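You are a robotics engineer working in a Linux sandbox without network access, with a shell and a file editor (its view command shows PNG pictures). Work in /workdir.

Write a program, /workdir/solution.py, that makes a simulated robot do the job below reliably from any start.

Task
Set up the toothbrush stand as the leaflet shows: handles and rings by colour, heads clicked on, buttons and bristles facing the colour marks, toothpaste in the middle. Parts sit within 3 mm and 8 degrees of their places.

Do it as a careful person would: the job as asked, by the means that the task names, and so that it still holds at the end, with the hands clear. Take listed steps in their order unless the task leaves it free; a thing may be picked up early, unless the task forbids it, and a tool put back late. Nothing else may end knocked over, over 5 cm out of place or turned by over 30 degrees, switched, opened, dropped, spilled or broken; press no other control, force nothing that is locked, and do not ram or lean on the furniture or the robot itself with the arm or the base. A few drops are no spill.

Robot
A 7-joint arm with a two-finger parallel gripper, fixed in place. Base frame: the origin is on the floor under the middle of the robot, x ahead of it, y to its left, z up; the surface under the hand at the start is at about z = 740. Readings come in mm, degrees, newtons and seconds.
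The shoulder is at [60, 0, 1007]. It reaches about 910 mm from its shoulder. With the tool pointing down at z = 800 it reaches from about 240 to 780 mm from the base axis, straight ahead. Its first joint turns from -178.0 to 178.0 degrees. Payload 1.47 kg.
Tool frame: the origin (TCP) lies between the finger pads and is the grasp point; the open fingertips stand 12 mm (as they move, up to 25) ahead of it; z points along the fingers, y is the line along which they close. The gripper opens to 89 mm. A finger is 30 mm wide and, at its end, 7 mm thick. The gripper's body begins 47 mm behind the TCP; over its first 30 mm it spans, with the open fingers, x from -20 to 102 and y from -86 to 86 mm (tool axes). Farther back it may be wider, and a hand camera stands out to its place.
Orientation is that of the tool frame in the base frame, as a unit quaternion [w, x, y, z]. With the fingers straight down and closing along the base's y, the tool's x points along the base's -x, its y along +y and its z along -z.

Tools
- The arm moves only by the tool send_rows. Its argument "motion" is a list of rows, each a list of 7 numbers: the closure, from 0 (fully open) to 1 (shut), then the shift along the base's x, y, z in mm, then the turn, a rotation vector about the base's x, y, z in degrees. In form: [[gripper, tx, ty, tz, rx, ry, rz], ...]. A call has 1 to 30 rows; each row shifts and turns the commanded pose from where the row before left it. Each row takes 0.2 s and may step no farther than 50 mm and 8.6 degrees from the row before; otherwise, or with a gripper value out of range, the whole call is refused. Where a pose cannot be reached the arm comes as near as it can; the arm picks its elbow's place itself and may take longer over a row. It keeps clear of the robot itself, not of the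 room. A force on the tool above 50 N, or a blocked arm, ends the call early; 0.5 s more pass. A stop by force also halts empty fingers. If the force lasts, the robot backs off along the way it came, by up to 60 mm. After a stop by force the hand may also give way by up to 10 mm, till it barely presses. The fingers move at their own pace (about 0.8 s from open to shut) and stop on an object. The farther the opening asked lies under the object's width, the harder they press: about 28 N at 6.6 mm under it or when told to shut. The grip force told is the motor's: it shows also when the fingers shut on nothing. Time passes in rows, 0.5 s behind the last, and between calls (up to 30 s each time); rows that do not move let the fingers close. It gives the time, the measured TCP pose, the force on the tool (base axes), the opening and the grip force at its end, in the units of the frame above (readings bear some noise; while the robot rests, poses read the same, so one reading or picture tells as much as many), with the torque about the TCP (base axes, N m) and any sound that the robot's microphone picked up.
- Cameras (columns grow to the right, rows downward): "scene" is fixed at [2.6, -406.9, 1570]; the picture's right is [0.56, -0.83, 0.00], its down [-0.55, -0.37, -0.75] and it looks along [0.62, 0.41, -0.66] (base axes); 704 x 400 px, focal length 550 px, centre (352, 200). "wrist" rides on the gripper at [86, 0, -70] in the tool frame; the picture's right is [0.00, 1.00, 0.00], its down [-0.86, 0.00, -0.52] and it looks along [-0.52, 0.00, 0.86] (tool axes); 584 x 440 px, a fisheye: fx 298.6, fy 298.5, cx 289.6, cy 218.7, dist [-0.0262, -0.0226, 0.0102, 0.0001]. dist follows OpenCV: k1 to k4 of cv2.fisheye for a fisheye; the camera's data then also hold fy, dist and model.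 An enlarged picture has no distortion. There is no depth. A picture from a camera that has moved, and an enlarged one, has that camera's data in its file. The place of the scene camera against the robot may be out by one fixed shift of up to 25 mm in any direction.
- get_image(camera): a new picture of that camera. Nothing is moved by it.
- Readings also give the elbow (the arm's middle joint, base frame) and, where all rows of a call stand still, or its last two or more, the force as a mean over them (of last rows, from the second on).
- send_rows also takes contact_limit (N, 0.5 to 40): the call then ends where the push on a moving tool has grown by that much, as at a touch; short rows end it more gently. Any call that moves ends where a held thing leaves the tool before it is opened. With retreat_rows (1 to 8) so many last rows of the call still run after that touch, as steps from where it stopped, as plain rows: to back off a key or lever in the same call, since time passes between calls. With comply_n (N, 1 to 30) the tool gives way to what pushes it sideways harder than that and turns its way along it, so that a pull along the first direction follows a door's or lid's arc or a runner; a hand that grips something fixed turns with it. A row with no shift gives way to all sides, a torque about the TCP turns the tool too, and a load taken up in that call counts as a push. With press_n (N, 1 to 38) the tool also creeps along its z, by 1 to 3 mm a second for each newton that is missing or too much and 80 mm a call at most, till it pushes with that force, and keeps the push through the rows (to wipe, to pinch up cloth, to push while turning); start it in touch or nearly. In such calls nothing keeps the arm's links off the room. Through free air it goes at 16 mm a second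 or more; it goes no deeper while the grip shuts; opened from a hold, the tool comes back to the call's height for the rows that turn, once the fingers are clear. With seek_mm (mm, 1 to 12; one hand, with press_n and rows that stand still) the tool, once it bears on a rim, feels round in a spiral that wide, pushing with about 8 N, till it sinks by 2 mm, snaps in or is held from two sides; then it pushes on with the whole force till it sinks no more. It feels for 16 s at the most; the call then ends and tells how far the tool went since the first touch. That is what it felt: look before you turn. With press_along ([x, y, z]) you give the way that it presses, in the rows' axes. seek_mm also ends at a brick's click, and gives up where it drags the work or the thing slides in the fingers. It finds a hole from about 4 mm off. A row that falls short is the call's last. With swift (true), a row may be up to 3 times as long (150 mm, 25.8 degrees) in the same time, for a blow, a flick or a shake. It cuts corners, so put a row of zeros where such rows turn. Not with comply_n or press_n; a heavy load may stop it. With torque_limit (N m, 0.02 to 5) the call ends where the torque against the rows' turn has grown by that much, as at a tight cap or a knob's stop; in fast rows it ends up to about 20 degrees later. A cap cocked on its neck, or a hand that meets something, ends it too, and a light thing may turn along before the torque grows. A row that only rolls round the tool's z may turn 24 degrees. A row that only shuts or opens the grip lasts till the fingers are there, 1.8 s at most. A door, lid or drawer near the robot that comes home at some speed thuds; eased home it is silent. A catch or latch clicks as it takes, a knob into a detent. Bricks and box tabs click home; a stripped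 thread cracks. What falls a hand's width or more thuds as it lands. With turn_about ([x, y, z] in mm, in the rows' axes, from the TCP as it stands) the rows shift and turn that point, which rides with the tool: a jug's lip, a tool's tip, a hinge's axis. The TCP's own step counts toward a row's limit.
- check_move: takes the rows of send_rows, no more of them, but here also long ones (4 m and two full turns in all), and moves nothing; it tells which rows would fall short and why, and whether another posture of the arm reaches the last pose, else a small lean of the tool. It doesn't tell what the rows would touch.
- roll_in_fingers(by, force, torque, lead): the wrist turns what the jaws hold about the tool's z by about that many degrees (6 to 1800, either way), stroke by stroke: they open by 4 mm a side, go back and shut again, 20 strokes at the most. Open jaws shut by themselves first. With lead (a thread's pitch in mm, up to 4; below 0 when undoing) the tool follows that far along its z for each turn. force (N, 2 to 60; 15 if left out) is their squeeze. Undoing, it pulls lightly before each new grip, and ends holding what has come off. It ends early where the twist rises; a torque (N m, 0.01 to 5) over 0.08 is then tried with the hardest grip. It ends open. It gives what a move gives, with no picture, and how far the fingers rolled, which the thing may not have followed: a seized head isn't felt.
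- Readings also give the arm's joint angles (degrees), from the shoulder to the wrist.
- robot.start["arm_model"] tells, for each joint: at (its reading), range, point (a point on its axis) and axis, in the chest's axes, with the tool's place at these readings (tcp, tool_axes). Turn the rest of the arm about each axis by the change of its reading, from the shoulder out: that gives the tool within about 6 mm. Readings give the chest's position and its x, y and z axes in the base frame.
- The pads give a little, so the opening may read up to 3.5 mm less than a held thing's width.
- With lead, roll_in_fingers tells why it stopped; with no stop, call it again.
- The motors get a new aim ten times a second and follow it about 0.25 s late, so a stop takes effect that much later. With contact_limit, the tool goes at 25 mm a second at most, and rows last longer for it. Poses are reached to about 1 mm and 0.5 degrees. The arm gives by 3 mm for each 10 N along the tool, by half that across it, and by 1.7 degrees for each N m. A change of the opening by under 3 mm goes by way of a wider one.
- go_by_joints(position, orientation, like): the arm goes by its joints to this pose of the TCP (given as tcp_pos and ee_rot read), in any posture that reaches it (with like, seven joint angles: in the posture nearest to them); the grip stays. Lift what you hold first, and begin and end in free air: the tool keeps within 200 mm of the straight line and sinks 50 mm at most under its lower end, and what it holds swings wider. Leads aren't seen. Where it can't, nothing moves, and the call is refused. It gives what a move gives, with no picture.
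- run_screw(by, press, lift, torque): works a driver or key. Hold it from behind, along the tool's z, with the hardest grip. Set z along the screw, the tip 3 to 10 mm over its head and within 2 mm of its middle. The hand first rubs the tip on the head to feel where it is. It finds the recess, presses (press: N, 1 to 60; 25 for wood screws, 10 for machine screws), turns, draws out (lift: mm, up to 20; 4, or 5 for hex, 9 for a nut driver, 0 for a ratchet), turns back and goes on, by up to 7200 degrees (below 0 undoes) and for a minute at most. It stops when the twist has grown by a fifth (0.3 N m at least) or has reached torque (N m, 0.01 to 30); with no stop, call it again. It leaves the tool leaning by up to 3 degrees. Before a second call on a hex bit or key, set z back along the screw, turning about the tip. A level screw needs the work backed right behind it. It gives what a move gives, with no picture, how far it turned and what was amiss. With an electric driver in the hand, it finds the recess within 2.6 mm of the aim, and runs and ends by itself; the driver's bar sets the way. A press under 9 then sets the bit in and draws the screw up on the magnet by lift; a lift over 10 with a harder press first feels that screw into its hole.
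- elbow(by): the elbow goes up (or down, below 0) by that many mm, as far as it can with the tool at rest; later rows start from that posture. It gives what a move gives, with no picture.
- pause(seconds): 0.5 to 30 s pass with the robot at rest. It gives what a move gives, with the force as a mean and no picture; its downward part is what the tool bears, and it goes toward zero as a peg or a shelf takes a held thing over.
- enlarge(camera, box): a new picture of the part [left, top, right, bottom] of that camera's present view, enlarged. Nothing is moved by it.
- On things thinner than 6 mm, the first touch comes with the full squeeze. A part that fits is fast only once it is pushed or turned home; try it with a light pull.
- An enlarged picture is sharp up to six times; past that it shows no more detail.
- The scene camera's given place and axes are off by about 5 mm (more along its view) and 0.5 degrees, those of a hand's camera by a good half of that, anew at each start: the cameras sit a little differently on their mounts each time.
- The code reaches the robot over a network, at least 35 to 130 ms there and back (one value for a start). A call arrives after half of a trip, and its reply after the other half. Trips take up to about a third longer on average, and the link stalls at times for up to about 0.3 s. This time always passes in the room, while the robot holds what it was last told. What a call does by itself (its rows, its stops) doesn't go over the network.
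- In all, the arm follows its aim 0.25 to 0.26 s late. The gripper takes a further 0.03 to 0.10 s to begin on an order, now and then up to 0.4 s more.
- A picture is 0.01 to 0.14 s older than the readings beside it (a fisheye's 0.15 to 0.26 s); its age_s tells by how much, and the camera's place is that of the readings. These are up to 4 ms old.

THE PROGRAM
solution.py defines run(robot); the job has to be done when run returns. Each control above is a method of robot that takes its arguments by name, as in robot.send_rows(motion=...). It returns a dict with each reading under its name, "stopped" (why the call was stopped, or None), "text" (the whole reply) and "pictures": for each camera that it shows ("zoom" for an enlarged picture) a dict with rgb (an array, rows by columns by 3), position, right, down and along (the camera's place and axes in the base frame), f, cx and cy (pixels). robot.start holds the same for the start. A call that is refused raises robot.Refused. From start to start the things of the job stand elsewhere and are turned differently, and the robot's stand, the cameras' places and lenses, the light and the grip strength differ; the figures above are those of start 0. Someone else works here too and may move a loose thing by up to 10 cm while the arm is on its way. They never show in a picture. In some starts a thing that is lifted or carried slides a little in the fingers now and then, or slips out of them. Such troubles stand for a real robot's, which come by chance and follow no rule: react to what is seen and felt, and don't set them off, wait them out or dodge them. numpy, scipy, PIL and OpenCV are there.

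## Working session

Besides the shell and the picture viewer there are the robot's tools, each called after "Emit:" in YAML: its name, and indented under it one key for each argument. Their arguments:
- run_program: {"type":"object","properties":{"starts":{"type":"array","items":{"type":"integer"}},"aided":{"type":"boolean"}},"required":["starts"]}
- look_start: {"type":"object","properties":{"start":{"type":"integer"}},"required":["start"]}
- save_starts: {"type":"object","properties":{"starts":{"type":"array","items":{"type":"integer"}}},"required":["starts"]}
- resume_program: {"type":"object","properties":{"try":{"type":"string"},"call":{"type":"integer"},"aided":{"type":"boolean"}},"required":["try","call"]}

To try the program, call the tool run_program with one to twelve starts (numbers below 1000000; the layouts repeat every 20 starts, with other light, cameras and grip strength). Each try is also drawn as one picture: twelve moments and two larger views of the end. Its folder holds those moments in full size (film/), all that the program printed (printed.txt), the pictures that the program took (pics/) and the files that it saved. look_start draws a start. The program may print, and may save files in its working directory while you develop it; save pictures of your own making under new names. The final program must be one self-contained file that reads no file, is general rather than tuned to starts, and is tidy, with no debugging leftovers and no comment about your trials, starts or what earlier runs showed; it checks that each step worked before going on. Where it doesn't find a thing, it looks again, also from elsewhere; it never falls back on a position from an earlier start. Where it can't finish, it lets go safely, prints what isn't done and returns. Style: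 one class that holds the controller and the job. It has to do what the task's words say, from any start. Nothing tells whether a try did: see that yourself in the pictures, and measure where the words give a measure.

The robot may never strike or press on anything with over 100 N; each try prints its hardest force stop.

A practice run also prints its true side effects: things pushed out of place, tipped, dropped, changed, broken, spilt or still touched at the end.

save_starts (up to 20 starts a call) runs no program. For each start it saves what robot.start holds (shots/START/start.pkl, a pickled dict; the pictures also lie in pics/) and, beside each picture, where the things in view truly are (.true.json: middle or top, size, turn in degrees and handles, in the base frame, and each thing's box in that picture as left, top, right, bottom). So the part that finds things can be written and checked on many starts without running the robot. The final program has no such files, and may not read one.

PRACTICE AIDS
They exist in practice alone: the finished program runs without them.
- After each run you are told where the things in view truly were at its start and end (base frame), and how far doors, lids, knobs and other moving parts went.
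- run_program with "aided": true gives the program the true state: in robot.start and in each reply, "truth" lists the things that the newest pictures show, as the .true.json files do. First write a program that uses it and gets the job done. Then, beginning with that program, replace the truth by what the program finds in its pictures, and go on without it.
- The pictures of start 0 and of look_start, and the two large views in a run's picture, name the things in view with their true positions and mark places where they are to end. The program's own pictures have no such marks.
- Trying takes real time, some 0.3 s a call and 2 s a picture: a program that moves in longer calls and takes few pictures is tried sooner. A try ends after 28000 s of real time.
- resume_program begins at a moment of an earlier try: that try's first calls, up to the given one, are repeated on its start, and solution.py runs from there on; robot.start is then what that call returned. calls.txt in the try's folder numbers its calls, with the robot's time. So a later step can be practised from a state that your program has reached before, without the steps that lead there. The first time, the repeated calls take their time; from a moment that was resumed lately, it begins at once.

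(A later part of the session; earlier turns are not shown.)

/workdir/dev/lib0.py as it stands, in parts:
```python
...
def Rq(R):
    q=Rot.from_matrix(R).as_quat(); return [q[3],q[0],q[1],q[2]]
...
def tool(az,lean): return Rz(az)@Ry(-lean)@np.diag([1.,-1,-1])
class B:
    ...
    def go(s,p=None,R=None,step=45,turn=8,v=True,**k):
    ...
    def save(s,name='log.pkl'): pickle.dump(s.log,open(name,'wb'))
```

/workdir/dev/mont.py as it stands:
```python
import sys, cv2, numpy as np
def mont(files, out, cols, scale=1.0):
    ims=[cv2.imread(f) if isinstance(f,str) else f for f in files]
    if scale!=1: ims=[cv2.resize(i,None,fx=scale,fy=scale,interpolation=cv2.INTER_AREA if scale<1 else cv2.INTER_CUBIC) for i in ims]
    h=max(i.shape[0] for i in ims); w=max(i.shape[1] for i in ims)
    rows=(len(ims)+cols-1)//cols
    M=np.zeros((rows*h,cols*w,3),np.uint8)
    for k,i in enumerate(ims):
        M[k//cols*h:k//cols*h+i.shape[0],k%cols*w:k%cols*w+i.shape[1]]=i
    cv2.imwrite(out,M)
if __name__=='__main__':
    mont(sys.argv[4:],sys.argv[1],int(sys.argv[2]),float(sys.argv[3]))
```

```bash
cd /workdir; cut -c1-220 runs/004_start0/printed.txt | head -16; python3 - <<'E'
import pickle,sys,cv2
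sys.path.insert(0,'dev')
from mont import mont
L=pickle.load(open('runs/004_start0/log.pkl','rb'))
mont([p['rgb'][...,::-1].copy() for p in L if not p['tag'].startswith('cal')][:9],'view/a.png',3,1)
E
```

```text
go [ 400.  250. 1057.] err [ 0.1 -0.2 -0.8] [-0.03 -0.22  0.21] F [0.0, -0.4, -0.3] T [0.02, 0.04, 0.0] op 89.0 0.2 q [47.5, -39.7, -11.6, 155.3, -32.3, 21.1, -149.0] t 2.0 real 0.8 None None
go [495.5 365.2 911.3] err [ 1.37  0.65 -1.31] [ 0.07 -0.04  0.14] F [-0.6, -0.2, 0.3] T [0.02, 0.02, -0.04] op 89.0 0.0 q [13.9, 10.8, 20.5, 125.6, -100.9, 5.5, -78.9] t 3.7 real 0.6 None None
go [495.5 365.2 841.3] err [-2.63  1.85  1.99] [ 0.03 -0.05  0.24] F [-0.6, 0.2, 0.2] T [-0.03, -0.01, 0.0] op 89.0 0.0 q [12.7, 20.1, 24.7, 123.2, -125.7, 12.3, -55.3] t 6.8 real 0.5 None None
go [495.5 365.2 991.3] err [-0.63 -2.25 -1.81] [-0.1   0.03  0.21] F [0.8, 0.0, 0.1] T [0.01, -0.01, -0.03] op 89.0 0.0 q [14.1, -1.5, 21.8, 133.2, -46.7, 5.0, -129.1] t 10.2 real 0.6 None None
go [650.3 -40.  961.3] err [ 2.19 -1.1   1.29] [-0.19 -0.03  0.17] F [-0.1, 1.5, -0.2] T [-0.01, -0.01, -0.02] op 89.0 0.1 q [-51.9, 9.6, 43.4, 131.3, -30.6, -3.2, -160.6] t 13.8 real 1.4 None None
go [650.3 -40.  841.3] err [-0.11 -1.6   3.29] [-0.04 -0.03  0.11] F [0.4, 0.2, 0.2] T [0.02, -0.05, 0.01] op 89.0 0.2 q [1.4, 24.5, -12.9, 132.9, -27.6, -24.5, -158.3] t 16.7 real 0.5 None None
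go [650.3 -40.  991.3] err [0.59 4.3  4.29] [-0.19  0.08  0.17] F [-0.1, -0.9, 0.2] T [-0.01, -0.01, -0.03] op 89.0 0.0 q [-77.3, 7.8, 71.2, 130.7, -23.8, 2.3, -166.0] t 20.4 real 0.7 None None
go [ 502.3 -201.3  961.3] err [ 1.02  1.32 -1.01] [ 0.04 -0.3   0.07] F [0.7, 0.3, -0.1] T [-0.01, 0.05, -0.02] op 89.0 0.0 q [-153.3, 19.0, 118.7, 144.8, -84.0, 3.8, -115.6] t 22.1 real 0.8 None None
go [ 502.3 -201.3  861.3] err [ 4.42 -0.28 -1.51] [-0.05 -0.18  0.02] F [0.9, -0.2, -0.2] T [0.0, 0.04, 0.0] op 89.0 0.0 q [-112.5, 31.4, 79.7, 140.1, -130.9, 17.6, -78.2] t 25.0 real 0.5 None None
go [ 502.3 -201.3 1061.3] err [ 1.22  0.12 -0.11] [ 0.11 -0.16 -0.02] F [0.0, 0.5, 0.3] T [-0.03, -0.02, -0.01] op 89.0 0.0 q [-149.3, 39.4, 128.0, 140.7, -62.2, 29.6, -138.6] t 28.9 real 0.8 None None
go [ 450.    0. 1050.] err [-0.5  0.4  1. ] [-0.11 -0.   -0.  ] F [1.1, -0.5, 0.4] T [0.02, 0.05, 0.0] op 89.0 0.0 q [-122.4, 27.6, 133.7, 120.1, -20.0, 80.3, -161.7] t 30.9 real 0.8 None None
go [559.   38.  889.9] err [-3.5  -4.4   2.29] [-0.23 -0.11  0.  ] F [0.0, -0.4, 0.1] T [0.0, 0.02, -0.01] op 89.0 0.0 q [-55.8, 21.2, 64.6, 117.0, -23.4, 55.9, -159.2] t 34.3 real 1.0 None None
go [543.8  59.2 944.9] err [-2.29 -0.01 -1.03] [ 0.    0.   -0.03] F [-0.7, 0.6, -0.4] T [-0.01, -0.01, 0.05] op 89.0 0.2 q [-52.6, 8.6, 62.1, 115.8, -8.7, 60.4, -121.3] t 39.3 real 0.6 None None
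go [565.   44.  889.9] err [ 0.9  -0.3  -0.71] [-0.08  0.24  0.16] F [0.3, -0.2, -1.2] T [0.03, -0.01, -0.02] op 89.0 0.0 q [-44.7, 19.9, 53.9, 114.4, -19.5, 55.5, -71.3] t 44.5 real 0.6 None None
go [586.2  59.2 944.9] err [ 1.29 -0.21  1.17] [0.   0.   0.03] F [0.2, 1.1, 0.3] T [0.0, 0.03, 0.02] op 89.0 0.1 q [-36.5, 18.0, 48.0, 104.3, -14.8, 64.2, -28.2] t 49.5 real 0.5 None None
go [571.   38.  889.9] err [1.1  1.3  1.79] [0.11 0.11 0.23] F [0.3, -0.5, -0.1] T [-0.01, 0.02, 0.01] op 89.0 0.1 q [-34.3, 17.0, 41.6, 113.4, -13.7, 54.6, 13.8] t 54.9 real 0.5 None None
```

View /workdir/view/a.png

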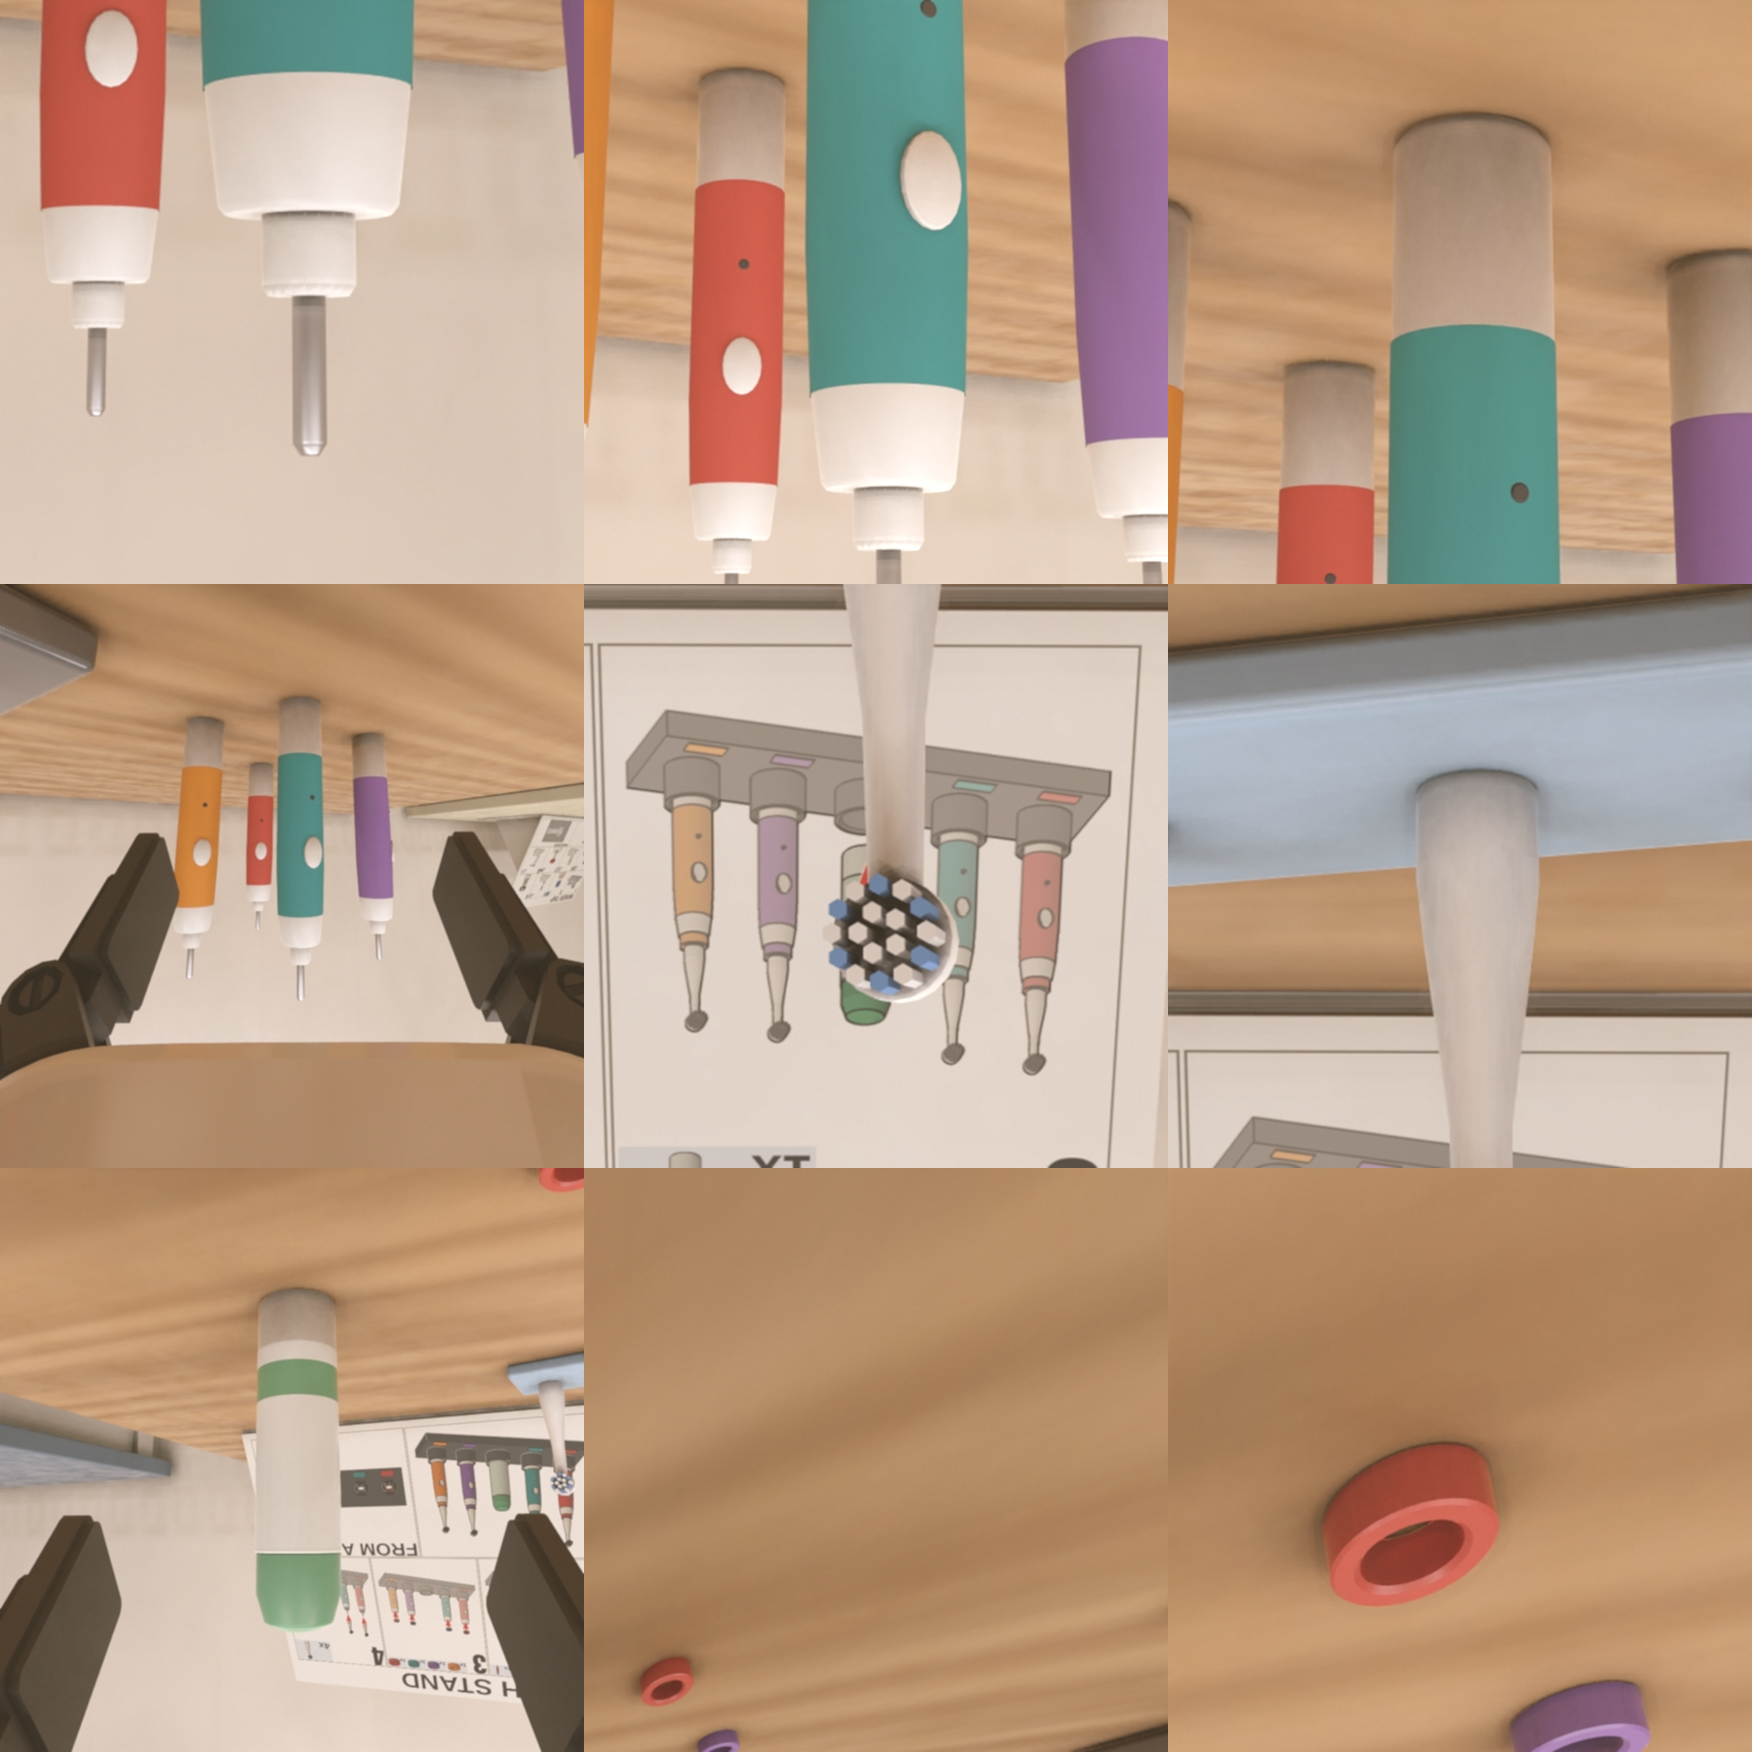

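```bash
cd /workdir; cat > dev/ba0.py <<'E'
import pickle,numpy as np,cv2,sys
from scipy.optimize import least_squares
from scipy.spatial.transform import Rotation as Rot
from scipy.ndimage import map_coordinates
L=pickle.load(open('runs/004_start0/log.pkl','rb'))
P0={'cal0':[565,38,740],'cal1':[606,-98,740],'cal2':[455,88,740]}
def cam(p,e):
    A=np.array([p['right'],p['down'],p['along']]); u,_,v=np.linalg.svd(A); A=u@v
    return np.array(p['position'])+A.T@e[:3], Rot.from_rotvec(e[3:6]/300).as_matrix()@A
def proj(p,e,X):
    c,A=cam(p,e); v=(X-c)@A.T; return p['f']*v[:,:2]/v[:,2:]+[p['cx'],p['cy']]
obs=[]
for p in L:
    if p['tag'] not in('cal0','cal1'): continue
    im=p['rgb'].astype(np.float32)
    f=(im[...,2]-im[...,0]*0.6)/(im.sum(-1)/3) if p['tag']=='cal0' else (im[...,2]-im[...,1])/(im.sum(-1)/3)
    u=proj(p,np.zeros(6),np.array([P0[p['tag']]])+[0,0,5])[0]
    if not(60<u[0]<524 and 60<u[1]<524): continue
    bg=np.median(f); fg=np.percentile(f,99); m=(f>(bg+fg)/2).astype(np.uint8)
    cs,_=cv2.findContours(m,cv2.RETR_EXTERNAL,cv2.CHAIN_APPROX_NONE); c=max(cs,key=cv2.contourArea)[:,0]
    if c.min()<3 or c.max()>580: continue
    h=cv2.convexHull(c)[:,0].astype(float)
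    a=np.linspace(0,2*np.pi,24,endpoint=False); N=np.c_[np.cos(a),np.sin(a)]
    obs.append((p,N,(h@N.T).max(0)+.3))
print(len(obs))
t=np.linspace(0,2*np.pi,120,endpoint=False)
def res(x,split=False):
    out=[]
    r,H,ch=x[12:15]
    for p,N,s in obs:
        c=x[6:9] if p['tag']=='cal0' else x[9:12]
        X=np.concatenate([np.c_[rr*np.cos(t),rr*np.sin(t),0*t+z] for rr,z in[(r-ch,0),(r,ch),(r,H-ch),(r-ch,H)]])+c
        u=proj(p,x[:6],X)+x[15:17]; d=np.linalg.norm(c-p['position'])
        out.append(((u@N.T).max(0)-s)*d/p['f'])
    if split: return out
    return np.concatenate(out+[[(ch-.6)*1,x[15]*.01,x[16]*.01]])
x0=np.r_[np.zeros(6),P0['cal0'],P0['cal1'],10,9,.6,0,0]
s=least_squares(res,x0,loss='soft_l1',f_scale=.1); np.set_printoptions(precision=2,suppress=True,linewidth=150)
print(s.x); print('sd',np.sqrt(np.diag(np.linalg.inv(s.jac.T@s.jac)))*.1)
for (p,N,_),r in zip(obs,res(s.x,True)):
    k=np.linalg.lstsq(np.c_[N,np.ones(len(N))],r,rcond=None)[0]
    print(p['tag'],np.array(p['position']),round(p['f']),k,round(np.std(r-np.c_[N,np.ones(len(N))]@k),2))
np.save('dev/e0.npy',s.x[:6])
E
python3 dev/ba0.py
```

```text
26
[ -1.48  -1.82  -2.06  -0.84  -0.15  -0.7  563.91  38.64 740.34 605.66 -97.64 739.62   9.7    9.23   0.53   1.84  -1.04]
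sd [0.06 0.07 0.09 0.07 0.12 0.08 0.02 0.02 0.15 0.04 0.05 0.15 0.01 0.28 0.14 0.69 0.43]
cal0 [468.2  34.5 961.7] 1732 [0.15 0.12 0.12] 0.18
cal1 [468.2  34.6 961.7] 1325 [ 0.06  0.04 -0.02] 0.12
cal0 [ 480.1  120.5 1013.8] 1732 [ 0.06 -0.16  0.15] 0.23
cal1 [ 480.1  120.5 1013.8] 1635 [ 0.01 -0.02 -0.06] 0.08
cal0 [565.6 130.5 959. ] 1728 [-0.01 -0.08  0.26] 0.38
cal1 [565.6 130.5 959. ] 1631 [-0.06  0.24 -0.03] 0.09
cal0 [ 647.7  120.  1015.8] 1730 [-0.03 -0.51  0.48] 0.41
cal1 [ 647.7  120.  1015.8] 1486 [ 0.13 -0.05 -0.05] 0.15
cal0 [657.8  39.2 961.3] 1732 [-0.24 -0.99  0.77] 0.47
cal1 [657.8  39.2 961.2] 1035 [-0.09  0.04 -0.06] 0.13
cal0 [ 647.   -44.6 1015.4] 1732 [-0.3  -0.23  0.25] 0.35
cal1 [ 647.   -44.6 1015.4] 1269 [-0.34  0.1  -0.  ] 0.23
cal0 [564.7 -53.2 959.7] 1728 [-0.07 -0.21  0.17] 0.29
cal1 [564.7 -53.2 959.7] 1265 [ 0.26 -0.13 -0.03] 0.14
cal0 [ 540.    57.1 1034.8] 1730 [ 0.12 -0.02  0.  ] 0.09
cal1 [ 540.    57.1 1034.8] 1394 [ 0.02 -0.12  0.01] 0.16
cal0 [482.8  37.1 961.5] 1735 [0.07 0.12 0.16] 0.22
cal1 [482.8  37.1 961.5] 1143 [ 0.02  0.07 -0.06] 0.09
cal0 [ 421.3   35.3 1075.8] 1742 [-0.   -0.16  0.07] 0.15
cal1 [ 421.3   35.3 1075.8] 1534 [-0.01 -0.06 -0.11] 0.12
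cal0 [ 544.4  -39.4 1078.4] 1730 [0.37 0.58 0.32] 0.28
cal1 [ 544.4  -39.4 1078.4] 1545 [ 0.04  0.04 -0.05] 0.08
cal0 [ 579.5   37.4 1166.9] 1761 [ 0.16 -0.05 -0.33] 0.06
cal1 [ 579.5   37.4 1166.9] 1549 [ 0.16 -0.13 -0.32] 0.11
cal0 [ 598.5   32.7 1011.5] 1737 [-0.12 -0.02  0.13] 0.15
cal1 [ 598.5   32.7 1011.5] 1350 [-0.13  0.05  0.  ] 0.14
```

```bash
cd /workdir; cat >> dev/lib0.py <<'E'
class Kin:
    def __init__(s,start):
        m=start['arm_model']; o=np.array(start['chest position']); A=np.array(start['chest axes']).T
        s.at=np.radians(m['at']); s.lim=np.radians(m['range']); s.pt=np.array(m['point'])@A.T+o; s.ax=np.array(m['axis'])@A.T
        s.ax/=np.linalg.norm(s.ax,axis=1)[:,None]; s.p=A@m['tcp']+o; s.R=A@np.array(m['tool_axes']).T
    def fk(s,q):
        R=np.eye(3); t=np.zeros(3); P=[];W=[]
        for i in range(7):
            P.append(R@s.pt[i]+t); W.append(R@s.ax[i])
            E=cv2.Rodrigues(s.ax[i]*(q[i]-s.at[i]))[0]
            t=R@(s.pt[i]-E@s.pt[i])+t; R=R@E
        return R@s.p+t,R@s.R,np.array(P),np.array(W)
    def ik(s,p,R,q=None):
        az=np.arctan2(p[1],p[0]-60)
        q=np.array([az,.2,0,2,0,.6,0.]) if q is None else np.radians(q)
        for k in range(100):
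            a,B_,P,W=s.fk(q); e=np.r_[p-a,300*cv2.Rodrigues(R@B_.T)[0].ravel()]
            J=np.r_[np.cross(W,a-P).T,300*W.T]; Ji=J.T@np.linalg.inv(J@J.T+100*np.eye(6))
            z=np.zeros(7); z[2]=-q[2]*.5 if k<70 else 0
            d=Ji@e+(np.eye(7)-Ji@J)@z; q=np.clip(q+d*min(1,.3/np.abs(d).max()),s.lim[:,0],s.lim[:,1])
        return np.degrees(q),np.linalg.norm(e)
def jump(b,p,R):
    q,e=b.k.ik(np.array(p,float),R); t=time.time()
    b.last=L=b.r.go_by_joints(position=[float(v) for v in p],orientation=[float(v) for v in Rq(R)],like=[float(v) for v in q]); b.p=np.array(p,float); b.R=R
    print('jump',np.round(p,1),'ik',q.round(),round(e,1),'got',L['joint angles'],'err',np.round(np.array(L['tcp_pos'])-p,2),'t',L['clock'],'real %.1f'%(time.time()-t),L['stopped'])
E
cat dev/lib0.py > solution.py; cat >> solution.py <<'E'
def run(robot):
    b=B(robot); b.k=Kin(robot.start)
    b.go(b.p+[0,0,60])
    jump(b,[600,0,1050],tool(0,30)); print(b.last['text'])
    def err(): return np.round(np.array(b.last['tcp_pos'])-b.p,1)
    def watch(n=4):
        out=[err()]
        for i in range(n):
            b.last=robot.pause(seconds=.5); out.append(err())
        print('   settle',*out)
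    watch()
    for P,R in[([800,100,1020],tool(30,30)),([650,-100,1000],tool(-60,15)),([600,0,1000],tool(0,0))]:
        jump(b,P,R); watch(3)
        b.go(b.p+[0,0,-50],step=25); watch(3)
        for d in([0,0,-1],[.5,0,0],[0,.5,0],[-.5,0,0]):
            o=[]
            for i in range(5):
                b.go(b.p+d,v=False); o.append(err())
            print('step',d,*o)
        T=b.p+[3,-2,-6]; b.go(T,v=False); o=[]
        for i in range(6):
            e=np.array(b.last['tcp_pos'])-T; o.append(e.round(1)); b.go(b.p-e,v=False)
        print('servo',*o)
        o=[]
        for i in range(8):
            b.go(b.p+[0,0,-3],v=False,contact_limit=5); o.append(err())
        print('down',*o, b.last['clock'])
        b.go(b.p+[0,0,60])
E
```

```text
(no output)
```

Emit:
run_program:
  starts: [0]

```text
start 0: the program ran to its end; ended at 132 s after 138 calls; force stops 0; side effects: none; picture: runs/005_start0/film.png
truly, at the start (base frame, mm): toothbrush stand middle [666.0, 187.0, 766.0], turned -29.0 degrees; toothpaste dispenser middle [602.0, -242.0, 811.0], turned 50.0 degrees; red toothbrush handle middle [739.0, 458.0, 824.0], turned -73.0 degrees; red ring middle [538.0, -133.0, 744.0], turned 160.0 degrees; teal toothbrush handle middle [575.0, 412.0, 824.0], turned -91.0 degrees; teal ring middle [565.0, 38.0, 744.0], turned 109.0 degrees; purple toothbrush handle middle [606.0, 495.0, 824.0], turned -146.0 degrees; purple ring middle [606.0, -98.0, 744.0], turned 86.0 degrees; orange toothbrush handle middle [638.0, 369.0, 824.0], turned -89.0 degrees; orange ring middle [455.0, 88.0, 744.0], turned 97.0 degrees; brush head middle [717.0, 9.0, 786.0], turned -78.0 degrees; brush head middle [727.0, -36.0, 786.0], turned -78.0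 degrees; brush head middle [737.0, -81.0, 786.0], turned -78.0 degrees; brush head middle [747.0, -125.0, 786.0], turned -78.0 degrees
truly, at the end (base frame, mm): toothbrush stand middle [666.0, 187.0, 766.0], turned -29.0 degrees; toothpaste dispenser middle [602.0, -242.0, 811.0], turned 50.0 degrees; red toothbrush handle middle [739.0, 458.0, 824.0], turned -73.0 degrees; red ring middle [538.0, -133.0, 744.0], turned 160.0 degrees; teal toothbrush handle middle [575.0, 412.0, 824.0], turned -91.0 degrees; teal ring middle [565.0, 38.0, 744.0], turned 109.0 degrees; purple toothbrush handle middle [606.0, 495.0, 824.0], turned -146.0 degrees; purple ring middle [606.0, -98.0, 744.0], turned 86.0 degrees; orange toothbrush handle middle [638.0, 369.0, 824.0], turned -89.0 degrees; orange ring middle [455.0, 88.0, 744.0], turned 97.0 degrees; brush head middle [717.0, 9.0, 786.0], turned -78.0 degrees; brush head middle [727.0, -36.0, 786.0], turned -78.0 degrees; brush head middle [737.0, -81.0, 786.0], turned -78.0 degrees; brush head middle [747.0, -125.0, 786.0], turned -78.0 degrees; brush head rack middle [734.0, -58.0, 751.0], turned -78.0 degrees; leaflet middle [935.0, -188.0, 873.0], turned -91.0 degrees
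 [0.02, 0.01, 0.0] op 89.0 0.1 q [-3.8, 18.7, -2.3, 98.5, -14.1, 54.7, 61.3] t 56.9 real 0.5 None None
   settle [-1.3 -1.1  0.9] [-1.3 -0.8  0.9] [-1.3 -0.8  0.9] [-1.3 -0.8  0.9]
step [0, 0, -1] [-1.8  0.3  0.9] [-0.9  0.9  0.3] [-0.7 -0.2 -0.2] [0.  1.6 0.1] [ 0.4  0.2 -0.5]
step [0.5, 0, 0] [ 0.   0.4 -0.1] [0.1 1.  1.2] [0.7 0.2 0. ] [0.1 0.3 0.1] [-0.4  0.3  0.1]
step [0, 0.5, 0] [-0.4 -0.2  0.1] [0.4 0.  0.2] [ 0.3 -0.7  0.2] [-0.1 -0.2  0.2] [0.1 0.9 0.4]
step [-0.5, 0, 0] [-0.1  1.6  0.1] [-0.3  0.8  0.4] [0.2 0.9 0.3] [-0.2 -0.5  1. ] [ 0.4 -0.4  0.9]
servo [ 0.2 -1.8  1.2] [-0.1  1.4 -0.7] [0.3 0.5 0.4] [-0.7 -1.5 -0.6] [0.8 0.3 0.2] [-0.6  0.4  0.2]
down [-0.5 -0.3  0. ] [-0.9 -0.8 -0.8] [ 0.1 -2.   0.2] [ 0.7 -1.1 -0.3] [ 0.5 -1.3 -0.7] [0.9 0.7 0.2] [ 0.1  1.4 -0.1] [-0.3  0.3 -0.3] 89.7
go [653.1 -98.8 974.3] err [ 1.3 -1.2  0.5] [0.01 0.01 0.19] F [-0.5, 0.8, 0.5] T [-0.01, 0.01, 0.0] op 89.0 0.1 q [-3.4, 18.7, -2.5, 94.6, -13.3, 58.5, 60.3] t 90.9 real 0.7 None None
solution.py:70: RuntimeWarning: divide by zero encountered in scalar divide
  d=Ji@e+(np.eye(7)-Ji@J)@z; q=np.clip(q+d*min(1,.3/np.abs(d).max()),s.lim[:,0],s.lim[:,1])
jump [ 600    0 1000] ik [-0. 13. -0. 96.  0. 72.  0.] 0.0 got [-1.9, 12.3, 2.1, 96.2, -0.5, 71.3, 0.3] err [-0.3 -0.1  0.3] t 93.1 real 1.0 None
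   settle [-0.3 -0.1  0.3] [-0.1 -0.2  0. ] [-0.1 -0.2  0. ] [-0.1 -0.2  0. ]
go [600.   0. 950.] err [-0.1  0.1  0. ] [ 0.   -0.11  0.  ] F [0.0, 0.3, -0.7] T [-0.01, -0.01, -0.02] op 89.0 0.1 q [-1.9, 14.0, 2.1, 102.2, -0.6, 63.7, 0.5] t 97.6 real 0.5 None None
   settle [-0.1  0.1  0. ] [-0.2  0.1 -0.1] [-0.2  0.1 -0.2] [-0.2  0.1 -0.2]
step [0, 0, -1] [ 0.4  0.9 -0.4] [-0.5  0.1 -0.2] [-0.3  0.1 -0.2] [-0.4  0.1 -0.3] [ 0.1 -0.8 -0.3]
step [0.5, 0, 0] [-0.4 -0.7 -0.1] [-0.1 -0.   0.9] [ 0.2 -1.   0.6] [ 1.  -1.2  0.5] [0.7 0.2 0.8]
step [0, 0.5, 0] [ 0.7 -0.5  0.7] [ 0.   0.1 -0.5] [ 0.1 -0.3 -1.3] [ 0.  -0.8 -1.4] [-0.7 -0.4 -0.2]
step [-0.5, 0, 0] [-0.6  0.6 -0.4] [0.  0.2 0.8] [-0.7  0.7  0.8] [-0.5  0.5 -0.4] [ 0.   0.5 -0.3]
servo [ 1.3 -0.5  0.2] [-1.   1.3  0.3] [-0.4  0.3  0.5] [ 0.2 -1.  -0.9] [-0.1  0.4 -0.2] [-0.4 -1.2  0.2]
down [-0.7 -0.4 -0.2] [ 0.1 -0.2  0. ] [ 0.3 -0.2  0.4] [ 0.3 -0.4  0.2] [ 0.2 -0.1 -0.2] [ 0.2 -0.1  0.5] [-0.5 -0.8  0. ] [-0.1  0.8  0.1] 130.6
go [603.4   1.2 974.9] err [-1.1  0.6 -0.2] [ 0.   -0.11  0.  ] F [0.2, -0.2, -0.6] T [-0.03, 0.02, -0.02] op 89.0 0.2 q [-1.7, 13.5, 2.1, 98.8, -0.6, 67.6, 0.6] t 131.6 real 0.5 None None
```

```bash
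cd /workdir; cut -c1-250 $(ls -d runs/* | tail -1)/printed.txt
```

```text
go [ 408.2  223.2 1117.4] err [ 0.1  0.9 -0.7] [ 0.   -0.11  0.11] F [0.1, 0.0, 0.3] T [0.0, -0.02, -0.01] op 89.0 0.1 q [51.8, -12.3, -16.5, 104.8, -3.5, 87.0, -144.2] t 1.0 real 0.5 None None
jump [ 600    0 1050] ik [ -0.  -8.  -0. 124.   0.  34.  -0.] 0.0 got [1.5, -8.5, -1.5, 124.2, -0.3, 34.5, 0.3] err [-0.5 -0.1 -0.6] t 4.7 real 1.5 None
clock: 4.7
tcp_pos: [599.5, -0.1, 1049.4]
ee_rot: [-0.001, 0.966, -0.001, 0.257]
force: [-0.6, 0.7, 0.0]
wrist_torque: [-0.02, -0.03, 0.01]
opening: 89.0
grasp_force: 0.1
joint angles: [1.5, -8.5, -1.5, 124.2, -0.3, 34.5, 0.3]
elbow: [71.0, -3.1, 1305.5]
chest position: [-0.0, -0.0, 1006.9]
chest axes: [[1.0, 0.0, 0.0], [0.0, 1.0, 0.0], [0.0, 0.0, 1.0]]
   settle [-0.5 -0.1 -0.6] [-0.2 -0.  -0.1] [-0.2 -0.  -0.2] [-0.2 -0.  -0.2] [-0.2 -0.  -0.2]
jump [ 800  100 1020] ik [  5.  36.   0.  68.  16.  49. -33.] 0.0 got [5.1, 36.5, -0.5, 67.7, 16.7, 49.7, -33.4] err [0.  0.8 0.2] t 11.3 real 0.8 None
   settle [0.  0.8 0.2] [-0.3  0.2  0.3] [-0.3  0.2  0.3] [-0.3  0.2  0.3]
go [800. 100. 970.] err [ 0.3 -0.4  0.2] [-0.08  0.09  0.22] F [-0.2, -0.3, 0.3] T [0.02, 0.04, 0.02] op 89.0 0.1 q [4.7, 37.6, 0.5, 74.0, 17.9, 42.3, -35.6] t 15.7 real 0.5 None None
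   settle [ 0.3 -0.4  0.2] [ 0.1 -0.2 -0.2] [ 0.1 -0.2 -0.2] [ 0.1 -0.2 -0.2]
step [0, 0, -1] [-0.7  0.8 -0.3] [-0.6  0.8 -0.1] [-0.1 -0.1 -0.5] [ 0.1 -0.2  0.1] [0.  1.4 0.6]
step [0.5, 0, 0] [0.3 0.1 0.6] [-0.3  0.2  0.5] [-0.8  0.1  0.6] [ 0.2 -0.1  0.4] [0.4 0.5 0.3]
step [0, 0.5, 0] [-1.   0.3  0.4] [-1.  -0.3  0.2] [-1.  -0.8  0.3] [-0.5  0.2 -0.3] [-0.6 -0.2 -0.6]
step [-0.5, 0, 0] [-0.1 -0.2 -0.5] [ 0.3 -0.3  0.4] [-0.6  0.  -0.5] [-0.1 -0.1 -0.4] [ 0.5  0.3 -1.4]
servo [-0.2  0.1  0.3] [ 0.3  0.8 -0.3] [ 0.3 -0.9 -0.3] [-0.4  0.2  0.9] [-0.3 -0.3 -0.3] [-0.4 -0.3  0.1]
down [0.3 0.3 0.5] [-0.4 -0.5  0.6] [-0.9  0.7 -0.2] [-0.8  0.4  0.3] [-0.9  0.5  1.1] [-0.2  0.6  1.1] [0.2 0.6 1.1] [ 0.  -0.2  0.8] 48.5
go [803.7 100.9 994.6] err [-2.4 -0.1 -0.2] [-0.13 -0.04  0.08] F [-0.6, -1.0, -0.1] T [0.02, -0.01, -0.02] op 89.0 0.1 q [4.6, 37.1, 0.5, 70.9, 16.7, 45.8, -34.1] t 49.6 real 0.5 None None
jump [ 650 -100 1000] ik [ -5.  17.  -0.  93. -14.  62.  60.] 0.0 got [-3.9, 17.0, -1.8, 92.8, -13.2, 62.0, 59.7] err [-0.2  0.2  0.1] t 52.4 real 1.4 None
   settle [-0.2  0.2  0.1] [0.1 0.4 0.3] [0.  0.4 0.3] [0.  0.4 0.3]
go [ 650. -100.  950.] err [-1.3 -1.1  0.9] [-0.08  0.06  0.08] F [-0.4, 0.6, -0.5] T [0.02, 0.01, 0.0] op 89.0 0.1 q [-3.8, 18.7, -2.3, 98.5, -14.1, 54.7, 61.3] t 56.9 real 0.5 None None
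   settle [-1.3 -1.1  0.9] [-1.3 -0.8  0.9] [-1.3 -0.8  0.9] [-1.3 -0.8  0.9]
step [0, 0, -1] [-1.8  0.3  0.9] [-0.9  0.9  0.3] [-0.7 -0.2 -0.2] [0.  1.6 0.1] [ 0.4  0.2 -0.5]
step [0.5, 0, 0] [ 0.   0.4 -0.1] [0.1 1.  1.2] [0.7 0.2 0. ] [0.1 0.3 0.1] [-0.4  0.3  0.1]
step [0, 0.5, 0] [-0.4 -0.2  0.1] [0.4 0.  0.2] [ 0.3 -0.7  0.2] [-0.1 -0.2  0.2] [0.1 0.9 0.4]
step [-0.5, 0, 0] [-0.1  1.6  0.1] [-0.3  0.8  0.4] [0.2 0.9 0.3] [-0.2 -0.5  1. ] [ 0.4 -0.4  0.9]
servo [ 0.2 -1.8  1.2] [-0.1  1.4 -0.7] [0.3 0.5 0.4] [-0.7 -1.5 -0.6] [0.8 0.3 0.2] [-0.6  0.4  0.2]
down [-0.5 -0.3  0. ] [-0.9 -0.8 -0.8] [ 0.1 -2.   0.2] [ 0.7 -1.1 -0.3] [ 0.5 -1.3 -0.7] [0.9 0.7 0.2] [ 0.1  1.4 -0.1] [-0.3  0.3 -0.3] 89.7
go [653.1 -98.8 974.3] err [ 1.3 -1.2  0.5] [0.01 0.01 0.19] F [-0.5, 0.8, 0.5] T [-0.01, 0.01, 0.0] op 89.0 0.1 q [-3.4, 18.7, -2.5, 94.6, -13.3, 58.5, 60.3] t 90.9 real 0.7 None None
solution.py:70: RuntimeWarning: divide by zero encountered in scalar divide
  d=Ji@e+(np.eye(7)-Ji@J)@z; q=np.clip(q+d*min(1,.3/np.abs(d).max()),s.lim[:,0],s.lim[:,1])
jump [ 600    0 1000] ik [-0. 13. -0. 96.  0. 72.  0.] 0.0 got [-1.9, 12.3, 2.1, 96.2, -0.5, 71.3, 0.3] err [-0.3 -0.1  0.3] t 93.1 real 1.0 None
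   settle [-0.3 -0.1  0.3] [-0.1 -0.2  0. ] [-0.1 -0.2  0. ] [-0.1 -0.2  0. ]
go [600.   0. 950.] err [-0.1  0.1  0. ] [ 0.   -0.11  0.  ] F [0.0, 0.3, -0.7] T [-0.01, -0.01, -0.02] op 89.0 0.1 q [-1.9, 14.0, 2.1, 102.2, -0.6, 63.7, 0.5] t 97.6 real 0.5 None None
   settle [-0.1  0.1  0. ] [-0.2  0.1 -0.1] [-0.2  0.1 -0.2] [-0.2  0.1 -0.2]
step [0, 0, -1] [ 0.4  0.9 -0.4] [-0.5  0.1 -0.2] [-0.3  0.1 -0.2] [-0.4  0.1 -0.3] [ 0.1 -0.8 -0.3]
step [0.5, 0, 0] [-0.4 -0.7 -0.1] [-0.1 -0.   0.9] [ 0.2 -1.   0.6] [ 1.  -1.2  0.5] [0.7 0.2 0.8]
step [0, 0.5, 0] [ 0.7 -0.5  0.7] [ 0.   0.1 -0.5] [ 0.1 -0.3 -1.3] [ 0.  -0.8 -1.4] [-0.7 -0.4 -0.2]
step [-0.5, 0, 0] [-0.6  0.6 -0.4] [0.  0.2 0.8] [-0.7  0.7  0.8] [-0.5  0.5 -0.4] [ 0.   0.5 -0.3]
servo [ 1.3 -0.5  0.2] [-1.   1.3  0.3] [-0.4  0.3  0.5] [ 0.2 -1.  -0.9] [-0.1  0.4 -0.2] [-0.4 -1.2  0.2]
down [-0.7 -0.4 -0.2] [ 0.1 -0.2  0. ] [ 0.3 -0.2  0.4] [ 0.3 -0.4  0.2] [ 0.2 -0.1 -0.2] [ 0.2 -0.1  0.5] [-0.5 -0.8  0. ] [-0.1  0.8  0.1] 130.6
go [603.4   1.2 974.9] err [-1.1  0.6 -0.2] [ 0.   -0.11  0.  ] F [0.2, -0.2, -0.6] T [-0.03, 0.02, -0.02] op 89.0 0.2 q [-1.7, 13.5, 2.1, 98.8, -0.6, 67.6, 0.6] t 131.6 real 0.5 None None
```

```bash
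cd /workdir; cat > dev/rect.py <<'E'
import pickle,numpy as np,cv2,sys
sys.path.insert(0,'dev')
from scipy.spatial.transform import Rotation as Rot
e=np.load('dev/e0.npy')
def cam(p):
    A=np.array([p['right'],p['down'],p['along']]); u,_,v=np.linalg.svd(A); A=u@v
    return np.array(p['position'])+A.T@e[:3], Rot.from_rotvec(e[3:6]/300).as_matrix()@A
def proj(p,X):
    c,A=cam(p); v=(X-c)@A.T; return p['f']*v[...,:2]/v[...,2:]+[p['cx']+1.84,p['cy']-1.04]
def rect(p,O,U,V,ur,vr,s,step=5):
    u=np.arange(ur[0],ur[1],1/s); v=np.arange(vr[1],vr[0],-1/s)
    X=np.array(O)+u[None,:,None]*np.array(U)+v[:,None,None]*np.array(V)
    m=proj(p,X).astype(np.float32); im=cv2.remap(p['rgb'][...,::-1].copy(),m[...,0],m[...,1],cv2.INTER_LINEAR)
    ov=im.copy()
    for a in range(int(np.ceil(ur[0]/step))*step,int(ur[1]),step):
        x=int(round((a-ur[0])*s)); cv2.line(ov,(x,0),(x,9999),(255,0,0),1); cv2.putText(im,str(a),(x+1,10),0,.33,(0,0,0));cv2.putText(ov,str(a),(x+1,10),0,.33,(0,0,0))
    for a in range(int(np.ceil(vr[0]/step))*step,int(vr[1]),step):
        y=int(round((vr[1]-a)*s)); cv2.line(ov,(0,y),(9999,y),(255,0,0),1); cv2.putText(im,str(a),(1,y-1),0,.33,(0,0,0));cv2.putText(ov,str(a),(1,y-1),0,.33,(0,0,0))
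    return cv2.addWeighted(im,.75,ov,.25,0)
def side(p,P,ur,vr,s,step=5):
    c,_=cam(p); d=np.r_[np.array(P[:2])-c[:2],0]; d/=np.linalg.norm(d)
    return rect(p,P,np.cross(d,[0,0,1]),[0,0,1],ur,vr,s,step)
def hcat(ims):
    h=max(i.shape[0] for i in ims); return np.hstack([np.pad(i,((0,h-i.shape[0]),(0,4),(0,0))) for i in ims])
if __name__=='__main__':
    L=[p for p in pickle.load(open('runs/004_start0/log.pkl','rb')) if not p['tag'].startswith('cal')]
    P=[575,412,740]
    cv2.imwrite('view/a.png',hcat([side(L[0],P,(-18,18),(120,172),14),side(L[1],P,(-18,18),(60,140),9),side(L[2],P,(-18,18),(-5,75),9),side(L[6],[602,-242,740],(-25,25),(-5,150),4.7,10)]))
    M=pickle.load(open('runs/003_start0/log.pkl','rb')); S=[p for p in M if p['tag']=='stand']
    a=np.radians(-29); U=[np.cos(a),np.sin(a),0]; V=[-np.sin(a),np.cos(a),0]
    cv2.imwrite('view/b.png',np.vstack([rect(S[0],[666,187,z],U,V,(-170,170),(-55,55),4.4,10) for z in(792,758)]))
E
python3 dev/rect.py
```

```text
(no output)
```

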